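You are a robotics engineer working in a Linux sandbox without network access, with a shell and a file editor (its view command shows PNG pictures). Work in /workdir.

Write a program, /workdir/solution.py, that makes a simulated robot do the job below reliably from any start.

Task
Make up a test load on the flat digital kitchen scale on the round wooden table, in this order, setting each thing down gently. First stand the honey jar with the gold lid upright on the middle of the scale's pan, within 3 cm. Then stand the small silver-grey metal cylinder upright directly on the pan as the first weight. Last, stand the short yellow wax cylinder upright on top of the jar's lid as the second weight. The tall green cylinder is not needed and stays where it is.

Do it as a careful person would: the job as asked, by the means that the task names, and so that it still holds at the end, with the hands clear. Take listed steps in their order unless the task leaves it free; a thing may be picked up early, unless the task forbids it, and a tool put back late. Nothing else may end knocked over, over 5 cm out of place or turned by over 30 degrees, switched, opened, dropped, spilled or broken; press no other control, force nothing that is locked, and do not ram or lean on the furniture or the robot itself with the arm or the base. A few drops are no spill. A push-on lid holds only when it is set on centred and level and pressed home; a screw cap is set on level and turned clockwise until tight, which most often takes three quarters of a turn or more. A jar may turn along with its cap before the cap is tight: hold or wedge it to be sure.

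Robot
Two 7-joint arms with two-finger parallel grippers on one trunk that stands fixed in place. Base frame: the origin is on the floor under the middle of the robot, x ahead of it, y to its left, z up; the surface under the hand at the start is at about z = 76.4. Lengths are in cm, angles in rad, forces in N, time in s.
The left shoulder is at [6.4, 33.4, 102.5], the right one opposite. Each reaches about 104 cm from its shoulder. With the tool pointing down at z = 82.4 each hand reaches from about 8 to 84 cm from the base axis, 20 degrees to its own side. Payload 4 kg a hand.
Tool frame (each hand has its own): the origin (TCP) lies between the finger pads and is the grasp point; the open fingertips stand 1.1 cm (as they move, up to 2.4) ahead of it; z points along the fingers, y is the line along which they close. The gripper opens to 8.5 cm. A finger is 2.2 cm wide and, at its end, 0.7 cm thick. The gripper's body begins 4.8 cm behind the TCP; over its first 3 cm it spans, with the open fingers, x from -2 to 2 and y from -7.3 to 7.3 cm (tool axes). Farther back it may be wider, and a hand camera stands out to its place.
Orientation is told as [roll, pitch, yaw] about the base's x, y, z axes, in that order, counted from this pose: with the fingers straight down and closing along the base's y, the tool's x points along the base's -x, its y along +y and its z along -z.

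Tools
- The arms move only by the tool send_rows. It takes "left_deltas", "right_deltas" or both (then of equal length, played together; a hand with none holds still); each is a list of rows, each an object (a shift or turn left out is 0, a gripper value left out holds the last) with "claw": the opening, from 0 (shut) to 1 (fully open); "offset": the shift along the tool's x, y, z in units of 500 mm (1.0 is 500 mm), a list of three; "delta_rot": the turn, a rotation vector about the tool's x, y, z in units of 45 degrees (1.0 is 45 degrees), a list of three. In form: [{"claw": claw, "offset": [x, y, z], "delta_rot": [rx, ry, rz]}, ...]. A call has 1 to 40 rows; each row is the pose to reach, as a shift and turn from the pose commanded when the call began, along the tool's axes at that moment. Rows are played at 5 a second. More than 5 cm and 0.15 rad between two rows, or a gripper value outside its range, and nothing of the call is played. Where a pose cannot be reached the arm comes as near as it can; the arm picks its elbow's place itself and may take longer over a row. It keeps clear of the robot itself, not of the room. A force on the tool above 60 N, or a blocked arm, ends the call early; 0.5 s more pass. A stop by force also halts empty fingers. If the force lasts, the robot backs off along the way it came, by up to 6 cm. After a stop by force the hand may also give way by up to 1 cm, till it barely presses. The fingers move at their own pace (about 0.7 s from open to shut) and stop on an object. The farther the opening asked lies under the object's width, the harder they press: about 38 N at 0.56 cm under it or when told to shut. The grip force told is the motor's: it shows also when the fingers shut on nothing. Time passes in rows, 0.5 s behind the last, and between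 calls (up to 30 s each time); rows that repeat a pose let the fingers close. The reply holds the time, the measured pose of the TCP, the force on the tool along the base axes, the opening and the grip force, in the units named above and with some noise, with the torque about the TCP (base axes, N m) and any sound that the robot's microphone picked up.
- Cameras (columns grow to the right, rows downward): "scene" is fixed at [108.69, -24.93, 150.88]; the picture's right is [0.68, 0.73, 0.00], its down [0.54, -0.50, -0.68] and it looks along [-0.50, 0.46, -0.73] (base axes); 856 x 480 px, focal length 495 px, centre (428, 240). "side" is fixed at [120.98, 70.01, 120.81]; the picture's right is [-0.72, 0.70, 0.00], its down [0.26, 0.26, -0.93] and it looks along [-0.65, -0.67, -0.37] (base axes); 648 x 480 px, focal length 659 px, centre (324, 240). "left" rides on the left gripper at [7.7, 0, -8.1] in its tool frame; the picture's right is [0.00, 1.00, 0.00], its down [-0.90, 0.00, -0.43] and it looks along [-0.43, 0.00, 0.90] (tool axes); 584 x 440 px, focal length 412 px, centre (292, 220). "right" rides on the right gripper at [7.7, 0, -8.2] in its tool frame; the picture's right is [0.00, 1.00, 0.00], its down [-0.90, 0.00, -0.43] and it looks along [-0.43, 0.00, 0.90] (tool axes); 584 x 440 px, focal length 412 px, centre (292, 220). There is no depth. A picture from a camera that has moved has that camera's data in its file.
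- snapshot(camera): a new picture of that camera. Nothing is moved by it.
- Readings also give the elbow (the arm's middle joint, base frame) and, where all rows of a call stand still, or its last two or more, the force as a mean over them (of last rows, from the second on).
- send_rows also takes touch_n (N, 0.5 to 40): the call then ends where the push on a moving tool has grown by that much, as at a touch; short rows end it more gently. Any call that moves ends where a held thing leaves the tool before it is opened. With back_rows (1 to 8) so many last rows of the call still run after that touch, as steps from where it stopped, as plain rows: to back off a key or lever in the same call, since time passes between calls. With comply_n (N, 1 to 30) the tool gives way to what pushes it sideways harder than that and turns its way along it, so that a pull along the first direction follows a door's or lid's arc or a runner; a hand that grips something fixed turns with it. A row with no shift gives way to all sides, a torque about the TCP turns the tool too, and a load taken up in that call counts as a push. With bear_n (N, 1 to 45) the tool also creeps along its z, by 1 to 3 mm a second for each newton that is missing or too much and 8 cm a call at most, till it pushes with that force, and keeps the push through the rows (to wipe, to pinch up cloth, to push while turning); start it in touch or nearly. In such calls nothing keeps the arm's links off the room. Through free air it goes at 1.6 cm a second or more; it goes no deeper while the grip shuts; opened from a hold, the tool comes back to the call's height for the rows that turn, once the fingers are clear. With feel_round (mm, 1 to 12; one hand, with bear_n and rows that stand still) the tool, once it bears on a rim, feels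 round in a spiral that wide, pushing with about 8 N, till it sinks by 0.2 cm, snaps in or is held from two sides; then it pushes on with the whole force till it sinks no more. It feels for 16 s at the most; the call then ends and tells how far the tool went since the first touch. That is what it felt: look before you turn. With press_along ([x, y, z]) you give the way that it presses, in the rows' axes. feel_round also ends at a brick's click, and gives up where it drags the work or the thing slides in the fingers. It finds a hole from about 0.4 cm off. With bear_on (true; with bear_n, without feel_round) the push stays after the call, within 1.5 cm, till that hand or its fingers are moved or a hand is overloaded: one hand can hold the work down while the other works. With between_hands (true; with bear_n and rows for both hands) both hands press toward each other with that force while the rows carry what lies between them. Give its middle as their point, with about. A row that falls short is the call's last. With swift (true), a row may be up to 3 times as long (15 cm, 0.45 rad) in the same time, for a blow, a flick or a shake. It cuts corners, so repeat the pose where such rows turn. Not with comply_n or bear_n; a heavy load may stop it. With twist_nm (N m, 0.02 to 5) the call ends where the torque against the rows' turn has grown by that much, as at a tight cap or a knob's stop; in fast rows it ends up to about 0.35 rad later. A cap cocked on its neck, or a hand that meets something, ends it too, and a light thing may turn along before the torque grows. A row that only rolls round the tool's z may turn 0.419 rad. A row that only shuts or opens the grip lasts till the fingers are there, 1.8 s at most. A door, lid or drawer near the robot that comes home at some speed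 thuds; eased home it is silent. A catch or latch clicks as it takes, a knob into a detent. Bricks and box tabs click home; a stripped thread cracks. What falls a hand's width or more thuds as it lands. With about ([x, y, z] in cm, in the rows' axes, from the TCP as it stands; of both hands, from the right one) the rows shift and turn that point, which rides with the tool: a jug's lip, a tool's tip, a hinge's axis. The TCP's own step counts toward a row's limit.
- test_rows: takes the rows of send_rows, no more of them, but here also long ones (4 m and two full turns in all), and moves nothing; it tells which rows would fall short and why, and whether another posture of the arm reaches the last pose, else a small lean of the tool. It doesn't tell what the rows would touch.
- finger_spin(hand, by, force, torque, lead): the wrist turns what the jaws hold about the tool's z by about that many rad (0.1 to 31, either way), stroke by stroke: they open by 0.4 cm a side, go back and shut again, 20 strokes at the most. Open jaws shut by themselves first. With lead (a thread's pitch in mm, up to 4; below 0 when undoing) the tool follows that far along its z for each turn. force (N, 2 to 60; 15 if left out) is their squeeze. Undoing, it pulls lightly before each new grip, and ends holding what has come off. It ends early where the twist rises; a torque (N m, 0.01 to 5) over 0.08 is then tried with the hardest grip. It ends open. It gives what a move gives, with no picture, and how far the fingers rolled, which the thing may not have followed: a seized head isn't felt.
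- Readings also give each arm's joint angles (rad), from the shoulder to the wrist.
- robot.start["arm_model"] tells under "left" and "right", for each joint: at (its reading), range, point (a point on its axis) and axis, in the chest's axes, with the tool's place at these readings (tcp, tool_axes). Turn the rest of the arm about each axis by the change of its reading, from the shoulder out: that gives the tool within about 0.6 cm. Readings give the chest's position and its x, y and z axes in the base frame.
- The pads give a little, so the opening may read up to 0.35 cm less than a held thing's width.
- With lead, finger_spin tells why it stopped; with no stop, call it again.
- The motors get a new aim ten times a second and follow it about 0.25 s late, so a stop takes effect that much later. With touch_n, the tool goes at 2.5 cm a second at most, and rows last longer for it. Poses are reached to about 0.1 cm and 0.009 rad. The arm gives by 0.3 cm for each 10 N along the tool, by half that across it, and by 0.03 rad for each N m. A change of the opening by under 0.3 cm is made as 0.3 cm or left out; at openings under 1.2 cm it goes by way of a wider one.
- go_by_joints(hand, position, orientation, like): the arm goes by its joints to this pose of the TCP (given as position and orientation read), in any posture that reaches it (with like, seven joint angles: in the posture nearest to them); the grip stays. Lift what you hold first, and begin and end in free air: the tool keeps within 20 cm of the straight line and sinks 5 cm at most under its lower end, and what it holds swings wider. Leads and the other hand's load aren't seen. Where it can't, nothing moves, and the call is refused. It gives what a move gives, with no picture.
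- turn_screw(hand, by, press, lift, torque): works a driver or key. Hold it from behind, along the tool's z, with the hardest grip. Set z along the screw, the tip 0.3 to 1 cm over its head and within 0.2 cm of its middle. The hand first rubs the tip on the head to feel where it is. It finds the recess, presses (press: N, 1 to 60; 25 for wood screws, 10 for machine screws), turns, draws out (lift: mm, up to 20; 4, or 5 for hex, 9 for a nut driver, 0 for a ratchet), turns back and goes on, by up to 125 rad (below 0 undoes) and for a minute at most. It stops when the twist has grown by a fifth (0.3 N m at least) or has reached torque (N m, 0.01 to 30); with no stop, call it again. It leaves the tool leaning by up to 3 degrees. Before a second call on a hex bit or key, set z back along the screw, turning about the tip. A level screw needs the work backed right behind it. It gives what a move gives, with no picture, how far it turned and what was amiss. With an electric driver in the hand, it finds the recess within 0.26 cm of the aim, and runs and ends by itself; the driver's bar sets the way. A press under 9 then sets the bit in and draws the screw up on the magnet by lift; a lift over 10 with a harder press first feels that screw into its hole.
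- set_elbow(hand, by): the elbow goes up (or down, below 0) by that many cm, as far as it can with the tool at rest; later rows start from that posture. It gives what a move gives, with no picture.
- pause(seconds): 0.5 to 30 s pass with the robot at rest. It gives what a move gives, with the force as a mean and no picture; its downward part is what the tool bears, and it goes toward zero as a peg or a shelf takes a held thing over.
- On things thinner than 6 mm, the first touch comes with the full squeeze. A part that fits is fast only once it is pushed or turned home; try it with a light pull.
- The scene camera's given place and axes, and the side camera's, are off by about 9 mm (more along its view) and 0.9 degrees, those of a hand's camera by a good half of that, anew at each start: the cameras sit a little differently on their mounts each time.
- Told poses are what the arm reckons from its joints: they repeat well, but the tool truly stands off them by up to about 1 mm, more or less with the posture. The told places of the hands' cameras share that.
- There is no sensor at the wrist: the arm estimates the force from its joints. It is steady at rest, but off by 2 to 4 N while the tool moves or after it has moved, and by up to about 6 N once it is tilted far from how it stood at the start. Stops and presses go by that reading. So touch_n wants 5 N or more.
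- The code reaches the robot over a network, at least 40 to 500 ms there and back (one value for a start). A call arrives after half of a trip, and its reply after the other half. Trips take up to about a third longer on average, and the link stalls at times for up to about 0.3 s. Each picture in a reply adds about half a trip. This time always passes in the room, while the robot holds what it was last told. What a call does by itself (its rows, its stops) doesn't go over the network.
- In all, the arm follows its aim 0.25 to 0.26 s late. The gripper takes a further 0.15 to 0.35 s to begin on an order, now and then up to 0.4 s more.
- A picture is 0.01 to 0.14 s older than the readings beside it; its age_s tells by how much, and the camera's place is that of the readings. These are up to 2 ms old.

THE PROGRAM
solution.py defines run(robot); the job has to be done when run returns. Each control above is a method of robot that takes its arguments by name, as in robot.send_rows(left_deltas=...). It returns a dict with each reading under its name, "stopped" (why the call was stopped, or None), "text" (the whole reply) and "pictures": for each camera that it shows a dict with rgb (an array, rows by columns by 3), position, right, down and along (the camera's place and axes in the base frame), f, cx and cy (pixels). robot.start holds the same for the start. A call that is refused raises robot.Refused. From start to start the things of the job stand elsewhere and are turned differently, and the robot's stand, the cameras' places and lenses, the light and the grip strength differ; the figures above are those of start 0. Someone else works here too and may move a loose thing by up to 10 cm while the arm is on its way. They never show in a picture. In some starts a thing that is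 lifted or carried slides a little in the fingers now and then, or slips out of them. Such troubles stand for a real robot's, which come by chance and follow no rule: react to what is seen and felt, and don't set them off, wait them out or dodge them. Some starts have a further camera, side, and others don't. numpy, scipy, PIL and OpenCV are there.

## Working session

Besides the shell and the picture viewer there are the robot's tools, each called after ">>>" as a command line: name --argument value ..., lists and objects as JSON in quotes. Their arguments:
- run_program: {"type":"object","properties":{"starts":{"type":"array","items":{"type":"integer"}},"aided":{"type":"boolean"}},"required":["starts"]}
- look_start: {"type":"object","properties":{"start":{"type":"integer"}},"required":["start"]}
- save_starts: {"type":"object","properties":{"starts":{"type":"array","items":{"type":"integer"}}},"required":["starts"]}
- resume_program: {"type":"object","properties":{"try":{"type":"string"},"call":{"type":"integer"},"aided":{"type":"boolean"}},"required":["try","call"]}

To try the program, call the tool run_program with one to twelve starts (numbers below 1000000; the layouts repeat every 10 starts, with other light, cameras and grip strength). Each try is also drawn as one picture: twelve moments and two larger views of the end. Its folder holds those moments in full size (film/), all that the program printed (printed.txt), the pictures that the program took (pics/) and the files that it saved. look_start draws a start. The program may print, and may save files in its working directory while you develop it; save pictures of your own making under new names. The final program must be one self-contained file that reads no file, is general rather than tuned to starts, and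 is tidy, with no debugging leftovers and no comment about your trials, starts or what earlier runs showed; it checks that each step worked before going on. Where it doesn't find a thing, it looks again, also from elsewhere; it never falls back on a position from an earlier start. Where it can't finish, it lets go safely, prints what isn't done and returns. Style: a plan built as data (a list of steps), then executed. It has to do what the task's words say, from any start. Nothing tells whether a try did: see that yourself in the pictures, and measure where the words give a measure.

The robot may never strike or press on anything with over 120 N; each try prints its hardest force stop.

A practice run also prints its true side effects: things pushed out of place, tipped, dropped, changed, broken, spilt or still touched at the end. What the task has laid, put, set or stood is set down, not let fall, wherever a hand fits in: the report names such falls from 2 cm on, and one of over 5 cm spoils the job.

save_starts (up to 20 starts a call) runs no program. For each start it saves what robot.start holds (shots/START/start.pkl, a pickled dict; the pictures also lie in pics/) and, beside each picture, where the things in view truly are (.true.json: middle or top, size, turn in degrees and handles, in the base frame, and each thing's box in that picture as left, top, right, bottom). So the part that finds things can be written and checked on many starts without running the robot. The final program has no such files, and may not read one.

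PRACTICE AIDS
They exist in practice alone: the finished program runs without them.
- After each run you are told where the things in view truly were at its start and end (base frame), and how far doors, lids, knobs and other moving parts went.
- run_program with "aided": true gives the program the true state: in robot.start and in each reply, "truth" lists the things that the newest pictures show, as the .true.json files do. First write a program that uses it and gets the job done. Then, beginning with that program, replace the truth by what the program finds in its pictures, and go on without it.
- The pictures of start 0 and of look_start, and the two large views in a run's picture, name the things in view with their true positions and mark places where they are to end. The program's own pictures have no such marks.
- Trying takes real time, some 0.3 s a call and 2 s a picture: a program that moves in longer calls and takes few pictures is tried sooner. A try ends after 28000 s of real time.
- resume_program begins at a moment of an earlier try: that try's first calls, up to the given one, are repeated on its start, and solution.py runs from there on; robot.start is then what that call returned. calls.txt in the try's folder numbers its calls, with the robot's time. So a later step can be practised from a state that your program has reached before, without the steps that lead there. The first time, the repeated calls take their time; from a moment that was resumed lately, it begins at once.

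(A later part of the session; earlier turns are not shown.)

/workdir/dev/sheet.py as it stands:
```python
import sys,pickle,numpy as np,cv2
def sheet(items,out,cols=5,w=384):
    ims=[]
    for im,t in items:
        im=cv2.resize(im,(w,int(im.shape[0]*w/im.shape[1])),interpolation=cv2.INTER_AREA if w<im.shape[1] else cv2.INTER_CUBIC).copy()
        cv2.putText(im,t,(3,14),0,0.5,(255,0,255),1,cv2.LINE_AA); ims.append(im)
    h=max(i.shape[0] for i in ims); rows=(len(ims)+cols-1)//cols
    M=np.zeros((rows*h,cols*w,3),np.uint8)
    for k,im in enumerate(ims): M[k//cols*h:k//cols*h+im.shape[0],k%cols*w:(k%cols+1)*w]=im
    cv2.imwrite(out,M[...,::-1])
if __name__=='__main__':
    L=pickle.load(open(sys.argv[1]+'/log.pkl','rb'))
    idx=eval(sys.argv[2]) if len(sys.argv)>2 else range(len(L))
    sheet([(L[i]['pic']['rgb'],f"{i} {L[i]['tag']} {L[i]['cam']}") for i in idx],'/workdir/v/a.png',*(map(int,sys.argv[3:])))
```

```bash
cd /workdir/dev; cat p3_plan.py
```

```text
# ---------------------------------------------------------------- choosing grips and ways

LEAD_IN = 5.0                   # a load comes in over its place from this far behind it
APPROACH = (10.0, 4.5, 0.0)     # the hand looks at these distances from a thing that it goes to grip


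@dataclass(frozen=True, eq=False)
class Grip:
    """A way to hold a thing: the arm, the resting thing and the tool's pose round it.
    A lying thing that is taken askew turns by that angle as the fingers close."""
    arm: Arm
    found: Thing
    azimuth: float
    tilt: float
    skew: float = 0.0

    @cached_property
    def thing(self):
        return replace(self.found, axis=Rotation.from_rotvec(self.skew * UP).apply(self.found.axis))

    @cached_property
    def endwise(self):
        """Whether the fingers close on the flat ends."""
        return abs(self.thing.axis @ heading(self.azimuth + np.pi / 2)) > 0.7

    @property
    def width(self):
        return self.thing.shape.height if self.endwise else 2 * self.thing.shape.radius

    @cached_property
    def pose(self):
        thing, shape = self.thing, self.thing.shape
        pose = Pose(thing.middle, self.azimuth, self.tilt)
        tips = grid((-1.1, 1.1), [0.0], [fingertip(self.width)]) @ pose.rotation.T
        if not self.endwise:
            free_foot = shape.free_foot if thing.upright else min(shape.free_foot, shape.height / 4)
            pose = pose.shifted(thing.axis * (free_foot - (tips @ thing.axis).min() - shape.height / 2))
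        floor_clear = thing.spot[2] + 0.35 - pose.points(hand_points(self.width))[:, 2].min()
        palm_clear = shape.radius + 0.4 - 4.8 * np.cos(self.tilt) + 2.0 * abs(np.sin(self.tilt))
        return pose.shifted(UP * max(floor_clear, 0.0 if thing.upright else palm_clear))

    @property
    def standing_tilt(self):
        """The tool's tilt at which the thing stands upright."""
        return self.tilt + np.arctan2(self.thing.axis @ heading(self.azimuth), self.thing.axis[2])

    def following(self, thing):
        """The same grip on the thing as it was seen anew."""
        turn = 0.0 if thing.upright else wrap(bearing(thing.axis) - bearing(self.found.axis))
        return replace(self, found=thing, azimuth=self.azimuth + turn)

    @cached_property
    def points(self):
        """Points on the hand and on the held thing, in the tool frame."""
        return np.vstack([hand_points(self.width), (self.thing.surface() - self.pose.position) @ self.pose.rotation])

    def thing_at(self, pose):
        """The held thing when the tool is at a pose."""
        turn = pose.rotation @ self.pose.rotation.T
        return Thing(self.thing.shape, pose.position + turn @ (self.thing.middle - self.pose.position),
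                     turn @ self.thing.axis)

    def pose_on(self, spot, azimuth, tilt):
        """The tool's pose that rests the held thing on a spot."""
        pose = Pose(spot, azimuth, tilt)
        return pose.shifted(spot - self.thing_at(pose).spot)

    def above(self, pose, behind=0.0):
        """The tool's pose with the held thing hovering over where a pose rests it, or behind that."""
        return pose.shifted(UP * self.thing.shape.hover - heading(pose.azimuth) * behind)


def merit(arm, pose, width, bodies, through):
    """How good a pose is to grip or let go at, the way there and back included; -inf where it won't do."""
    poses = [pose, pose.backed(4.5), pose.backed(10.0), *through]
    strain = max(map(arm.strain, poses))
    if strain == np.inf:
        return -np.inf
    points = np.vstack([each.points(hand_points(width)) for each in poses])
    gaps = np.array([body.distance(points).min() if level_distance(body.middle, pose.position) < 40 else np.inf
                     for body in bodies])
    if min(gaps.min(), points[:, 2].min() - TABLE_Z) < 0.25:
        return -np.inf
    crowding = 0.5 * (np.maximum(2.5 - gaps, 0) ** 2).sum()
    turn = (0.4 + pose.tilt ** 2) * abs(pose.azimuth - arm.radial(pose.position))
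    return -(strain + crowding + turn + 0.75 * abs(pose.tilt - 0.35) + 0.01 * np.linalg.norm(pose.position - arm.shoulder))


def grips_on(arm, thing):
    """All the grips worth considering."""
    radial = arm.radial(thing.middle)
    if thing.upright:
        return [Grip(arm, thing, radial + turn, tilt) for turn in np.radians(np.arange(-96, 97, 12))
                for tilt in np.radians([0, 10, 20, 30, 40, 50, 58, 65])]
    skews = np.array([0.0, -1.0, 1.0]) * (0.2 if thing.shape is JAR else 0.42)
    grips = [Grip(arm, thing, radial + wrap(bearing(thing.axis) + skew + quarter * np.pi / 2 - radial), tilt, skew)
             for skew in skews for quarter in range(4) for tilt in np.radians([-35, -25, -12, 0, 12, 24, 35, 45, 55, 62])]
    return [grip for grip in grips if grip.width < FULL_OPENING - 1]


def best_place(grip, spots, stand, bodies):
    """The best way to put a held thing down, standing or as it was, as (merit, which spot, pose).
    One that stays lying is best laid with its top toward the arm, from where it can be stood up."""
    tilt = grip.standing_tilt if stand else grip.tilt
    options = [(-np.inf, None, None)]
    if stand and (grip.endwise or not -0.8 < tilt < 1.15):
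        return options[0]
    for (index, spot), turn in product(enumerate(spots), np.radians(np.arange(-96, 97, 16))):
        pose = grip.pose_on(spot, grip.arm.radial(spot) + turn, tilt)
        thing = grip.thing_at(pose)
        room = min(body.distance(thing.surface() + UP * 2).min() for body in bodies)
        if room > 0.4:
            worth = merit(grip.arm, pose, grip.width, bodies, [grip.above(pose), grip.above(pose, LEAD_IN)])
            options.append((worth + min(room, 2.0) - 4 * thing.axis @ heading(grip.arm.radial(spot)), index, pose))
    return max(options, key=lambda option: option[0])


def best_transfer(arms, thing, spots, stand, bodies):
    """The best way to take a thing to one of the spots as (grip, which spot, pose there), or None."""
    rated = [(merit(arm, grip.pose, grip.width, bodies, [grip.above(grip.pose)]) - 5 * abs(grip.skew), grip)
             for arm in arms for grip in grips_on(arm, thing)]
    tried, options = set(), []
    for worth, grip in sorted(rated, key=lambda pair: -pair[0]):
        kind = (grip.arm, grip.tilt, grip.endwise, round(grip.standing_tilt, 2))
        if worth > -np.inf and kind not in tried:
            tried.add(kind)
            place_worth, index, pose = best_place(grip, spots, stand, bodies)
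            if pose is not None:
                options.append((worth + place_worth, grip, index, pose))
    return max(options, key=lambda option: option[0])[1:] if options else None


def free_spots(scene, thing):
    """A few roomy spots on the table, not far from a thing and well within reach."""
    spots = grid(np.arange(42.0, 72.0, 4), np.arange(-44.0, 45.0, 4), [TABLE_Z])
    room = np.min([body.distance(spots + UP) for body in scene.bodies(but=thing.shape)]
                  + [TABLE_RADIUS - level_distance(spots, scene.table)], 0)
    return spots[np.argsort(level_distance(spots, thing.middle) - 6 * np.minimum(room, 12))[:3]]


def drawn_in(grip, bodies):
    """The pose to slide a thing to, as far as there is room, so that the arm can raise it from there."""
    pose, arm = grip.pose, grip.arm
    while level_distance(pose.position, arm.shoulder) > grip.thing.shape.lift_range:
        nearer = pose.shifted(-heading(arm.radial(pose.position)))
        if min(body.distance(nearer.points(grip.points)).min() for body in bodies) < 1.0:
            break
        pose = nearer
    return pose


def carrying_way(grip, start, end, scene):
    """Waypoints that keep the hand and its load clear of everything and no higher than that takes.
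    The way bows round what is tall, and round the scale's button."""
    shape, bodies = grip.thing.shape, scene.bodies()
    length = level_distance(end.position, start.position)
    shares = np.linspace(0, 1, 3 + int(np.linalg.norm((end.numbers - start.numbers) / [1.5, 1.5, 99, 0.12, 0.12])))
    sideways = heading(bearing(end.position - start.position) + np.pi / 2)

    def lowest(pose):
        points = pose.points(grip.points)
        floor = np.full(len(points), TABLE_Z)
        for body in bodies:
            near = body.distance(at_height(points, body.middle[2])) < 2.0
            floor[near] = np.maximum(floor[near], body.surface()[:, 2].max())
        return pose.position[2] + (floor - points[:, 2]).max() + shape.hover

    options = []
    for bow in (0.0, 7.0, -7.0, 14.0, -14.0):
        poses = [Pose.of(start.numbers + share * (end.numbers - start.numbers))
                 .shifted(sideways * bow * np.sin(np.pi * share)) for share in shares]
        heights = np.array([lowest(pose) for pose in poses])
        heights[-1] = max(heights[-1], end.position[2])
        heights = (heights - 1.2 * length * np.abs(shares[:, None] - shares)).max(1)
        poses = [replace(pose, position=at_height(pose.position, height)) for pose, height in zip(poses, heights)]
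        strain = np.mean([min(grip.arm.strain(pose), 10.0) for pose in poses])
        over_button = sum(level_distance(pose.position, scene.scale.button) < shape.radius + 2.5 for pose in poses)
        options.append((heights.mean() + 0.15 * abs(bow) + strain + 0.6 * over_button, poses))
    return min(options, key=lambda option: option[0])[1]
```

```bash
cd /workdir/dev; cat p4_job.py; cat dev_wrap.py; cat s_lay.py
```

```text
# ---------------------------------------------------------------- the job

@dataclass(frozen=True)
class Step:
    """Stand a thing on a support, at one of some offsets from its middle (in the scale's axes).
    The step holds while the thing stands within the leeway of that middle, along both axes."""
    words: str
    shape: Shape
    support: Callable
    offsets: tuple
    leeway: float

    def spots(self, scene):
        return self.support(scene) + np.array(self.offsets) @ scene.scale.axes[:2]

    def holds(self, scene):
        thing = scene.things.get(self.shape)
        if thing is None or not thing.upright:
            return False
        offset = scene.scale.axes @ (thing.foot - self.support(scene))
        return (np.abs(offset) < [self.leeway, self.leeway, 0.6]).all()


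def pan(scene):
    return scene.scale.pan


def lid(scene):
    return scene.things[JAR].top


PLAN = [
    Step("stand the honey jar on the middle of the pan", JAR, pan, ((0.0, 0.0),), 1.8),
    Step("stand the metal cylinder on the pan", METAL, pan, tuple(product((-4.5, 4.5), repeat=2)), 5.8),
    Step("stand the wax cylinder on the jar's lid", WAX, lid, ((0.0, 0.0),), 1.3),
]

# Where to look in a search, as (x, y, distance): first from high up, then from closer by.
LOOKOUTS = [(54, 20, 50), (82, 26, 50), (54, -20, 50), (82, -26, 50), (104, -14, 50), (104, 14, 50),
            *[(x, y, 36) for y in (42, 14, -14, -42) for x in (44, 64, 84)]]
SPARE_TRIES = 14


class Job:
    """Works through a plan with both arms, one at a time."""

    def __init__(self, robot):
        self.arms = [Arm(robot, side) for side in ("left", "right")]
        self.active = None
        self.scene = Scene()
        self.load = None            # the grip on what is in hand
        self.set_by_hand = set()    # shapes that rest where they were set down, not where they fell

    def take(self, arm):
        for other in self.arms:
            if other is not arm:
                other.park()
        self.active = arm
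        return arm

    # ---- looking

    def look_at(self, point, distance, slant=0.0, turn=0.0):
        """A view of a point, or None if no camera gets there. As far as reach allows, the line of
        sight slants from the vertical and is turned from the arm's own direction as asked."""
        options = []
        for arm, lean, swing in product(self.arms, np.arange(0.0, 0.71, 0.14), (turn, turn / 2, 0.0)):
            pose = Pose(point, arm.radial(point) + swing, CAMERA_PITCH + lean)
            back = np.cos(lean) * UP - np.sin(lean) * heading(pose.azimuth)
            pose = pose.shifted(distance * back - pose.rotation @ CAMERA_PLACE)
            pose = pose.shifted(back * max(0.0, TRAVEL_Z - pose.position[2]) / back[2])
            cost = (abs(lean - slant) + abs(swing - turn) + 0.2 * (arm is not self.active)
                    + 0.015 * np.linalg.norm(point - arm.shoulder) + arm.strain(pose))
            if cost < np.inf:
                options.append((cost, arm, pose))
        if not options:
            return None
        _, arm, pose = min(options, key=lambda option: option[0])
        self.take(arm).travel(pose)
        return arm.look()

    def find(self, shape, views):
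        """A thing as found in one of the views, or None. A doubtful match is looked at from closer by."""
        for view in views:
            thing = self.scene.search(view, shape, 0.6)
            if thing and not (thing.upright and thing.quality > 0.95):
                closer = self.look_at(thing.middle, 28, slant=0.28)
                thing = closer and self.scene.search(closer, shape, 0.7)
            if thing:
                return thing
        return None

    def find_missing(self):
        """Search for the table, then for the scale and each thing whose place is not known."""
        scene = self.scene
        lookout = lru_cache(maxsize=None)(lambda x, y, distance: self.look_at(np.array([x, y, TABLE_Z]), distance))

        def views(last=None):
            first = [] if last is None else [(*last.middle[:2], 42)]
            return filter(None, (lookout(*where) for where in first + LOOKOUTS))

        if scene.table is None:
            scene.table = next((middle for middle in map(find_table, views()) if middle is not None), None)
        if scene.table is not None and Scale in scene.missing:
            scene.scale = next(filter(None, map(find_scale, views(scene.missing[Scale]))), None)
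            del scene.missing[Scale]
        for shape in SHAPES:
            if scene.scale and shape in scene.missing:
                thing = self.find(shape, views(scene.missing[shape]))
                last = scene.missing.pop(shape)
                if thing:
                    scene.things[shape] = thing.fallen_from(last) if last else thing

    def inspect(self, shapes):
        """Look at things on the scale, from further sides till each is seen or known to be gone."""
        scene, unseen = self.scene, set(shapes)
        for slant, turn in ((0.14, 0.0), (0.28, 1.2), (0.28, -1.2), (0.0, 0.0)):
            view = self.look_at(scene.scale.pan + UP * 5, 33, slant, turn)
            if view:
                unseen -= scene.review(view) | set(scene.missing)
                scene.review_scale(view)
            if not unseen:
                return
        for shape in unseen:
            scene.forget(scene.things[shape])

    def look_past_load(self):
        """Check with the load in hand that the scale and the things in view are still in their places."""
        arm = self.load.arm
        thing = self.load.thing_at(arm.pose)
        view = arm.look().without([thing.middle + 1.25 * (thing.surface() - thing.middle)])
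        self.scene.review(view)
        self.scene.review_scale(view)
        self.scene.expect_unchanged()

    # ---- handling

    def pick_up(self, grip):
        """Go down to a thing, following it by sight, and close the fingers on it."""
        scene, arm, shape = self.scene, self.take(grip.arm), grip.thing.shape
        arm.travel(grip.pose.backed(APPROACH[0]), opening_for(grip.width))
        for distance in APPROACH:
            arm.move(grip.pose.backed(distance), touch=10)
            arm.expect_at(grip.pose.backed(distance))
            scene.review(arm.look(), wanted=shape)
            scene.expect_unchanged()
            if distance:
                grip = grip.following(scene.things[shape])
            elif level_distance(scene.things[shape].middle, grip.thing.middle) > 0.9:
                raise Trouble(f"the {shape.name} has shifted")
        arm.grip(0.0)
        self.set_by_hand.discard(shape)
        if abs(arm.opening - grip.width) > 0.7:
            arm.grip(opening_for(grip.width))
            scene.forget(grip.found)
            raise Trouble(f"the fingers did not close on the {shape.name}")
        del scene.things[shape]
        self.load = grip

    def move_load(self, *waypoints):
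        arm = self.load.arm
        arm.move(*waypoints, pace=Arm.LOADED_PACE)
        if not arm.holds(self.load.width):
            raise Trouble(f"the {self.load.thing.shape.name} slipped out")
        arm.expect_at(waypoints[-1])

    def carry(self, end):
        lifted, *way = carrying_way(self.load, self.load.arm.pose, end, self.scene)
        self.move_load(lifted)
        self.move_load(*way, end)

    def set_down(self, pose):
        """Lower the load by touch, let go and draw back. A touch that comes early has to repeat itself."""
        grip, arm, height = self.load, self.load.arm, pose.position[2]
        thing = grip.thing_at(pose)
        touches = [height, arm.sink(height - 1.2)]
        while touches[-1] > height + 0.4 and abs(touches[-1] - touches[-2]) > 0.3 and len(touches) < 6:
            self.move_load(arm.pose.shifted(UP * 0.6))
            touches.append(arm.sink(height - 1.2))
        arm.grip(opening_for(grip.width))
        self.load = None
        self.scene.things[thing.shape] = thing
        self.set_by_hand.add(thing.shape)
        arm.move(arm.pose.backed(8.0), pace=Arm.LOADED_PACE * 1.5)

    def unload(self):
        """After trouble: put the load back, or else down on whatever is under it, if it is still held."""
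        grip, arm = self.load, self.load.arm
        arm.wait(2.0)
        if arm.holds(grip.width):
            try:
                self.carry(grip.above(grip.pose))
                self.set_down(grip.pose)
                return
            except Trouble:
                if self.load and arm.holds(grip.width):
                    arm.sink(TABLE_Z)
        arm.grip(opening_for(grip.width))
        self.load = None
        self.scene.forget(grip.thing_at(arm.pose_before_stop()))

    def transfer(self, grip, place, spot_now):
        """Take a thing to its place, which follows the spot as that is seen on the way."""
        self.pick_up(grip)
        nearer = drawn_in(self.load, self.scene.bodies())
        if nearer is not self.load.pose:
            self.move_load(nearer.shifted(UP * 0.5))
        self.carry(self.load.above(place, LEAD_IN))
        self.look_past_load()
        place = self.load.pose_on(spot_now(), place.azimuth, place.tilt)
        self.move_load(self.load.above(place))
        self.look_past_load()
        self.set_down(place)

    def move_aside(self, thing):
        """Take a thing to a free spot on the table, and stand it there if a grip allows that."""
        spots, bodies = free_spots(self.scene, thing), self.scene.bodies(but=thing.shape)
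        for stand in (True, False):
            choice = best_transfer(self.arms, thing, spots, stand, bodies)
            if choice:
                grip, index, place = choice
                return self.transfer(grip, place, lambda: spots[index])
        self.scene.forget(thing)
        raise Trouble(f"no grip is free on the {thing.shape.name}")

    def perform(self, step, later):
        """Stand the step's thing in its place. Where no grip allows that, what is on the scale too early
        is moved aside, or else the thing itself."""
        scene = self.scene
        thing = scene.things[step.shape]
        choice = best_transfer(self.arms, thing, step.spots(scene), True, scene.bodies(but=step.shape))
        if choice:
            grip, index, place = choice
            self.transfer(grip, place, lambda: step.spots(scene)[index])
            self.inspect(scene.on_scale())
        else:
            early = [scene.things[each.shape] for each in later if each.shape in scene.on_scale()]
            self.move_aside(early[-1] if early else thing)

    # ---- the plan

    def undone(self, plan):
        """The steps from the first one on that is not seen to hold."""
        for index, step in enumerate(plan):
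            if not (self.scene.scale and step.shape in self.set_by_hand and step.holds(self.scene)):
                return plan[index:]
        return []

    def advance(self, plan):
        """Mend what the last trouble left and try the next step; returns whether there was one to try."""
        if self.load:
            self.unload()
        for arm in self.arms:
            if arm.mount is None:
                arm.calibrate()
        self.find_missing()
        steps = self.undone(plan)
        if not steps:
            return False
        if self.scene.scale is None or steps[0].shape not in self.scene.things:
            print("Not found: the", steps[0].shape.name if self.scene.scale else Scale.name)
            return False
        print("Step:", steps[0].words)
        self.perform(steps[0], steps[1:])
        return True

    def finish(self):
        if self.load:
            self.unload()
        for arm in self.arms:
            arm.park()


def run(robot):
    job = Job(robot)
    for _ in range(len(PLAN) + SPARE_TRIES):
        try:
            if not job.advance(PLAN):
                break
        except Trouble as trouble:
            print("Trouble:", trouble)
    try:
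        job.finish()
    except Trouble as trouble:
        print("Not done: clear the hands;", trouble)
    for step in job.undone(PLAN):
        print("Not done:", step.words)


# ---- dev-only logging wrapper
_run = run
def run(robot):
    import sys, pickle, time
    out = open('out.txt', 'w', buffering=1); sys.stdout = out
    np.set_printoptions(suppress=True)
    log = []; state = {'r': robot.start, 'known': {}, 'n': 0}
    N = {'honey jar': 'jar', 'solder ingot': 'metal', 'cake of wax': 'wax', 'bar of polishing compound': 'green', 'kitchen scale pan': 'pan'}
    def who():
        f = sys._getframe(2); names = []
        while f and len(names) < 6:
            n = f.f_code.co_name
            if n not in ('send', 'move', 'picture', '<lambda>', '<genexpr>', 'advance', 'run', 'perform', 'transfer', 'move_load'): names.append(n)
            if n == 'advance': break
            f = f.f_back
        return '<'.join(names[:3])
    def truth(r):
        ch = []
        for t in r.get('truth', []):
            k = N.get(t['name'])
            if not k: continue
            c = t.get('centre', t.get('top')); old = state['known'].get(k)
            if old is None or np.abs(np.subtract(c, old.get('centre', old.get('top')))).max() > 0.15 or t.get('tilt') != old.get('tilt'):
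                ch.append(f"{k}={c} t{t.get('tilt')}")
            state['known'][k] = t
        return ' '.join(ch)
    class Proxy:
        start = robot.start; Refused = robot.Refused
        def send_rows(s, **kw):
            r = state['r'] = robot.send_rows(**kw); h = 'left' if 'left_deltas' in kw else 'right'; state['n'] += 1
            print(f"  #{state['n']} {r['time_s']:6.1f} {who():32s} {h[0]} n={len(kw[h+'_deltas'])} p={r[h+'_position']} F={r[h+'_wrist_force']} w={r[h+'_grip_width']} q={np.round(r[h+'_joint angles'],1).tolist()} {r['stopped'] or ''}")
            return r
        def pause(s, **kw):
            r = state['r'] = robot.pause(**kw); state['n'] += 1; print(f"  #{state['n']} pause {kw}"); return r
        def go_by_joints(s, **kw):
            r = state['r'] = robot.go_by_joints(**kw); state['n'] += 1; h = kw['hand']
            print(f"  #{state['n']} {r['time_s']:6.1f} BYJOINTS {h[0]} p={r[h+'_position']} q={np.round(r[h+'_joint angles'],1).tolist()} {r['stopped'] or ''}"); return r
        def snapshot(s, camera):
            r = robot.snapshot(camera=camera); state['n'] += 1; w = who()
            print(f"  #{state['n']} PIC{len(log)} {w} {camera} {truth(r)}")
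            log.append(dict(tag=w, cam=camera, pic=r['pictures'][camera], known=dict(state['known']), r={k: v for k, v in state['r'].items() if k not in ('pictures', 'text', 'truth', 'arm_model')}))
            return r
    def spy(name):
        f = globals()[name]
        def g(*a, **k):
            t0 = time.time(); x = f(*a, **k); dt = time.time() - t0
            if name == 'refit': print(f"      refit {x.shape.name} {x.middle.round(2)} ax={x.axis.round(2)} q={x.quality:.2f}")
            elif name == 'fit_mount': print(f"      mount {x[0].round(3)} q={x[1]:.2f}")
            elif name == 'best_transfer': print(f"      plan {dt:.1f}s", x and (x[0].arm.side, x[0].pose.numbers.round(2), x[1], x[2].numbers.round(2)))
            elif name == 'find_table': print('      table', x)
            elif name == 'find_scale': print('      scale', x and (x.pan.round(2), round(x.yaw, 3), round(x.quality, 2)))
            return x
        globals()[name] = g
    for name in ('refit', 'fit_mount', 'best_transfer', 'find_table', 'find_scale'): spy(name)
    _search, _rs = Scene.search, Scene.review_scale
    def search(s, v, sh, *a):
        x = _search(s, v, sh, *a); print('      search', sh.name, x and (x.middle.round(2), x.axis.round(2), round(x.quality, 2))); return x
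    def rs(s, v):
        a = s.scale; x = _rs(s, v)
        if s.scale is not a: print('      rescale', s.scale and (s.scale.pan.round(2), round(s.scale.quality, 2)))
        return x
    Scene.search, Scene.review_scale = search, rs
    try: globals().get('scenario', _run)(Proxy())
    except BaseException:
        import traceback; traceback.print_exc(file=out); raise
    finally: pickle.dump(log, open('log.pkl', 'wb'))

def scenario(robot):
    job = Job(robot)
    for arm in job.arms: arm.calibrate()
    job.find_missing()
    far = job.scene.things[JAR].middle[0] > 85
    for shape in ((JAR,) if far else (JAR, METAL, WAX)):
        try:
            thing = job.scene.things[shape]; bodies = job.scene.bodies(but=shape)
            def after(g):
                pose = Pose(g.pose.position, g.azimuth, -0.4 if g.tilt > 0.5 else 1.1)
                low = pose.points(g.points)[:, 2].min()
                return pose.shifted(UP * (TABLE_Z + 0.6 - low))
            if far:
                rated = [(merit(a, g.pose, g.width, bodies, []), g) for a in job.arms for g in grips_on(a, thing) if g.tilt > 0.95]
            else:
                rated = [(merit(a, g.pose, g.width, bodies, [after(g), after(g).shifted(UP * 4)]), g) for a in job.arms for g in grips_on(a, thing) if 0.6 < g.tilt < 0.9 or g.tilt == 0]
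            grip = max(rated, key=lambda p: p[0])[1]; arm = grip.arm
            job.pick_up(grip); grip = job.load
            if far:
                d = 96 - level_distance(arm.position, arm.shoulder)
                arm.move(arm.pose.shifted(heading(grip.azimuth) * d + UP * 0.3), pace=Arm.LOADED_PACE / 2)
                arm.sink(grip.pose.position[2] - 1); arm.grip(8.5); job.load = None; arm.move(arm.pose.backed(8))
                job.scene.forget(grip.thing)
            else:
                job.move_load(grip.pose.shifted(UP * 4), after(grip).shifted(UP * 4), after(grip))
                arm.grip(8.5); job.load = None; t = grip.thing_at(arm.pose)
                arm.move(arm.pose.shifted(UP * 10)); arm.wait(3)
                job.scene.forget(t)
            job.find_missing()
        except Trouble as t:
            print('SCENARIO trouble', t)
            if job.load: job.unload()
            job.find_missing()
    print('SCENARIO done')
    globals()['Job'] = lambda robot: job
    _run(robot)
```

```bash
cd /workdir; cat dev/ev.py; cat dev/show.sh; cat dev/rep.py; ls runs | tail -20
```

```text
import pickle,glob,sys,time,numpy as np
exec(open('/workdir/dev/p0_head.py').read()+open('/workdir/dev/p1_vision.py').read())
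from sheet import sheet
NAMES={JAR:'honey jar',METAL:'solder ingot',WAX:'cake of wax',GREEN:'bar of polishing compound'}
def pose(r,h): return np.array(r[h+'_position']), Rotation.from_euler('xyz',r[h+'_orientation']).as_matrix()@np.diag([-1.,1,-1])
CAM_AX=np.array([[0,1,0],[-.9026,0,-.4305],[-.4305,0,.9026]]); CAM_P=np.array([7.72,0,-8.2])
def tool_of(c):
    R=np.array([c['right'],c['down'],c['along']]).T@CAM_AX
    return c['position']-R@CAM_P,R
def mounts(L):
    M={}
    for e in L[:2]:
        h=e['cam']; M[h]=fit_mount(View(e['pic'],np.zeros(4)),e['r'][h+'_grip_width'])
    return M
def view(e,M):
    h=e['cam']; v=View(e['pic'],M[h][0]); p,R=tool_of(e['pic'])
    return v.without([p+grid(*b)@R.T for b in finger_boxes(e['r'][h+'_grip_width'])])
def draw(im,v,outline,col=(0,255,0)):
    P,S=outline; 
    for p,s in zip(P[0],np.broadcast_to(S,P.shape)[0]):
        if np.linalg.norm(s)>0: cv2.circle(im,tuple(int(x*16) for x in v.project(p)),16,col,-1,cv2.LINE_AA,4)
def logs(pat='005'):
    for f in sorted(glob.glob(f'/workdir/runs/{pat}_*/log.pkl')): yield f.split('/')[-2],pickle.load(open(f,'rb'))

def load(run):
    L=pickle.load(open(f'/workdir/runs/{run}/log.pkl','rb')); M={}
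    for e in L:
        if e['tag'].startswith('calibrate'):
            m=fit_mount(View(e['pic'],np.zeros(4)),e['r'][e['cam']+'_grip_width'])
            if m[1]>M.get(e['cam'],(0,0))[1]: M[e['cam']]=m
    return L,(M or mounts(L))
KEY={JAR:'jar',METAL:'metal',WAX:'wax',GREEN:'green'}
def true_thing(sh,t): return Thing(sh,np.array(t['centre'])+[0,0,.05*(sh is JAR)],UP)
#!/bin/bash
# show.sh run  -> compact log
sed -e 's/; the commanded pose.*//' -e 's/the force on the tool changed by as much as was asked/TOUCH/' -e 's/ F=\[[^]]*\]//' -e 's/np.float64//g; s/array//g' -e 's/  */ /g' /workdir/runs/$1/out.txt | cut -c1-200
import sys,glob,re
for d in sorted(glob.glob(f'/workdir/runs/{sys.argv[1]}_*'),key=lambda d:int(d.split('start')[-1])):
    t=open(d+'/out.txt').read().splitlines()
    print(d.split('/')[-1],' | '.join(l[:70].replace('Step: stand the ','>').split(' on ')[0] for l in t if not l.startswith(' ')), ' mounts',re.findall(r'mount .* q=(\S+)','\n'.join(t)))
008_start3
009_start1
010_start0
010_start3
010_start5
010_start9
011_start0
012_start2
012_start4
012_start5
012_start8
013_start0
013_start1
013_start3
013_start7
013_start9
014_start1
014_start6
014_start7
014_start9
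```

```bash
cd /workdir; python3 dev/rep.py 014 | cut -c1-200 | head -120
```

```text
014_start1 SCENARIO done | >honey jar | >metal cylinder | Trouble: the metal cylinder is not where it was | >metal cylinder | Trouble: the metal cylinder is not where it was | >metal cylinder | Troubl
014_start6 SCENARIO trouble the honey jar is not where it was | SCENARIO trouble the left arm fell short | SCENARIO done | >honey jar | >metal cylinder | Trouble: the scale is not where it was | >meta
014_start7 SCENARIO trouble the metal cylinder is not where it was | SCENARIO trouble the left arm fell short | SCENARIO done | >honey jar | Trouble: the fingers did not close | >honey jar | Trouble: 
014_start9 SCENARIO done | >honey jar | >metal cylinder | Trouble: the metal cylinder is not where it was | >metal cylinder | Trouble: the right arm stopped: stopped in row 28 (right hand): the he | >
```

```bash
cd /workdir; dev/show.sh 014_start1 | awk '/SCENARIO done/{f=1} f' | awk '/Step: stand the metal/{c++} c>=1 && c<=2' | cut -c1-170
```

```text
Step: stand the metal cylinder on the pan
 plan 0.6s ('right', ([ 50.31, -18. , 79.36, -1.55, -0.61]), 1, ([42.7 , 0.29, 81.29, -0.41, 0.96]))
 #87 209.3 travel<park<take l n=21 p=[44.78, 47.99, 111.88] w=8.53 q=[0.4, 0.1, 0.9, 1.6, -0.1, 1.3, 0.2] 
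 #88 213.7 travel<pick_up r n=19 p=[50.54, -23.66, 98.4] w=4.4 q=[-0.5, 0.5, -0.5, 1.6, -0.4, 1.1, -1.3] 
 #89 218.6 pick_up r n=4 p=[50.4, -23.7, 87.53] w=4.4 q=[-0.5, 0.7, -0.5, 1.8, -0.4, 0.8, -1.2] 
 #90 PIC26 look<pick_up right 
 refit metal cylinder [ 50.43 -17.16 77.6 ] ax=[ 0.02 -1. -0. ] q=0.90
 refit wax cylinder [65.4 -9.16 78.3 ] ax=[ 0.02 -1. -0. ] q=0.96
 refit honey jar [48.67 -3.71 83.05] ax=[0. 0. 1.] q=0.60
 #91 221.6 pick_up r n=2 p=[50.55, -20.85, 83.02] w=4.4 q=[-0.5, 0.8, -0.5, 1.8, -0.4, 0.7, -1.2] 
 #92 PIC27 look<pick_up right 
 refit metal cylinder [ 50.4 -17.16 77.6 ] ax=[-0. -1. -0.] q=0.93
 refit wax cylinder [65.67 -8.88 78.3 ] ax=[ 0.06 -1. -0. ] q=0.88
 #93 224.2 pick_up r n=2 p=[50.42, -18.26, 79.36] w=4.4 q=[-0.4, 0.9, -0.5, 1.9, -0.4, 0.6, -1.2] 
 #94 PIC28 look<pick_up right 
 refit metal cylinder [ 51.22 -17.72 77.6 ] ax=[-0.41 -0.91 -0. ] q=0.38
Trouble: the metal cylinder is not where it was
 #95 226.4 travel<look_at<find r n=7 p=[50.39, -18.35, 98.49] w=4.4 q=[-0.4, 0.5, -0.5, 1.7, -0.4, 1.0, -1.4] 
 #96 231.8 travel<look_at<find r n=24 p=[47.2, -18.41, 107.59] w=8.53 q=[-0.4, 0.0, -0.8, 1.8, 0.0, 0.8, -0.0] 
 #97 PIC29 look<look_at<find right 
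 search metal cylinder (([ 50.48, -16.74, 77.6 ]), ([-0.02, 1. , 0. ]), (1.0))
 #98 234.5 travel<look_at<find r n=4 p=[47.28, -17.86, 98.4] w=8.53 q=[-0.3, 0.2, -0.7, 2.0, 0.3, 0.5, -0.2] 
 #99 PIC30 look<look_at<find right 
 search metal cylinder (([ 50.44, -16.84, 77.6 ]), ([-0.02, 1. , 0. ]), (1.0))
Step: stand the metal cylinder on the pan
 plan 0.6s ('right', ([ 50.46, -17.92, 79.36, -1.55, -0.61]), 1, ([42.7 , 0.29, 81.29, -0.41, 0.96]))
 #100 241.7 travel<pick_up r n=24 p=[50.57, -23.68, 98.4] w=4.4 q=[-0.5, 0.5, -0.4, 1.6, -0.4, 1.1, -1.3] 
 #101 246.6 pick_up r n=4 p=[50.59, -23.62, 87.53] w=4.4 q=[-0.5, 0.7, -0.4, 1.8, -0.4, 0.9, -1.1] 
 #102 PIC31 look<pick_up right 
 refit wax cylinder [65.4 -9.1 78.3] ax=[ 0.04 -1. -0. ] q=0.93
 refit honey jar [48.71 -3.78 83.05] ax=[0. 0. 1.] q=0.66
 refit metal cylinder [ 50.41 -17.2 77.6 ] ax=[ 0.02 -1. -0. ] q=0.87
 #103 249.6 pick_up r n=2 p=[50.51, -20.87, 83.08] w=4.4 q=[-0.4, 0.8, -0.4, 1.8, -0.5, 0.7, -1.1] 
 #104 PIC32 look<pick_up right 
 refit wax cylinder [65.63 -8.94 78.3 ] ax=[ 0.08 -1. -0. ] q=0.81
 refit metal cylinder [ 50.37 -17.14 77.6 ] ax=[ 0. -1. -0.] q=0.95
 #105 252.2 pick_up r n=2 p=[50.3, -18.24, 79.36] w=4.4 q=[-0.4, 0.8, -0.5, 1.9, -0.5, 0.6, -1.1] 
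 #106 PIC33 look<pick_up right 
 refit metal cylinder [ 51.07 -17.59 77.6 ] ax=[-0.36 -0.93 -0. ] q=0.43
Trouble: the metal cylinder is not where it was
 #107 254.4 travel<look_at<find r n=7 p=[50.34, -18.2, 98.49] w=4.4 q=[-0.4, 0.5, -0.4, 1.7, -0.5, 1.1, -1.3] 
 #108 259.8 travel<look_at<find r n=24 p=[47.15, -18.34, 107.57] w=8.53 q=[-0.3, 0.0, -0.6, 1.8, 0.0, 0.8, -0.0] 
 #109 PIC34 look<look_at<find right 
 search metal cylinder (([ 50.48, -16.74, 77.6 ]), ([-0.02, 1. , 0. ]), (1.0))
 #110 262.4 travel<look_at<find r n=4 p=[47.26, -17.9, 98.41] w=8.53 q=[-0.2, 0.2, -0.6, 2.0, 0.2, 0.5, -0.1] 
 #111 PIC35 look<look_at<find right 
 search metal cylinder (([ 50.45, -16.81, 77.6 ]), ([-0.02, 1. , 0. ]), (1.0))
```

```bash
cd /workdir; python3 dev/sheet.py runs/014_start1 "[26,27,28,30]" 2 1160; ls v | tail -3
```

```text
a.png
b.png
```

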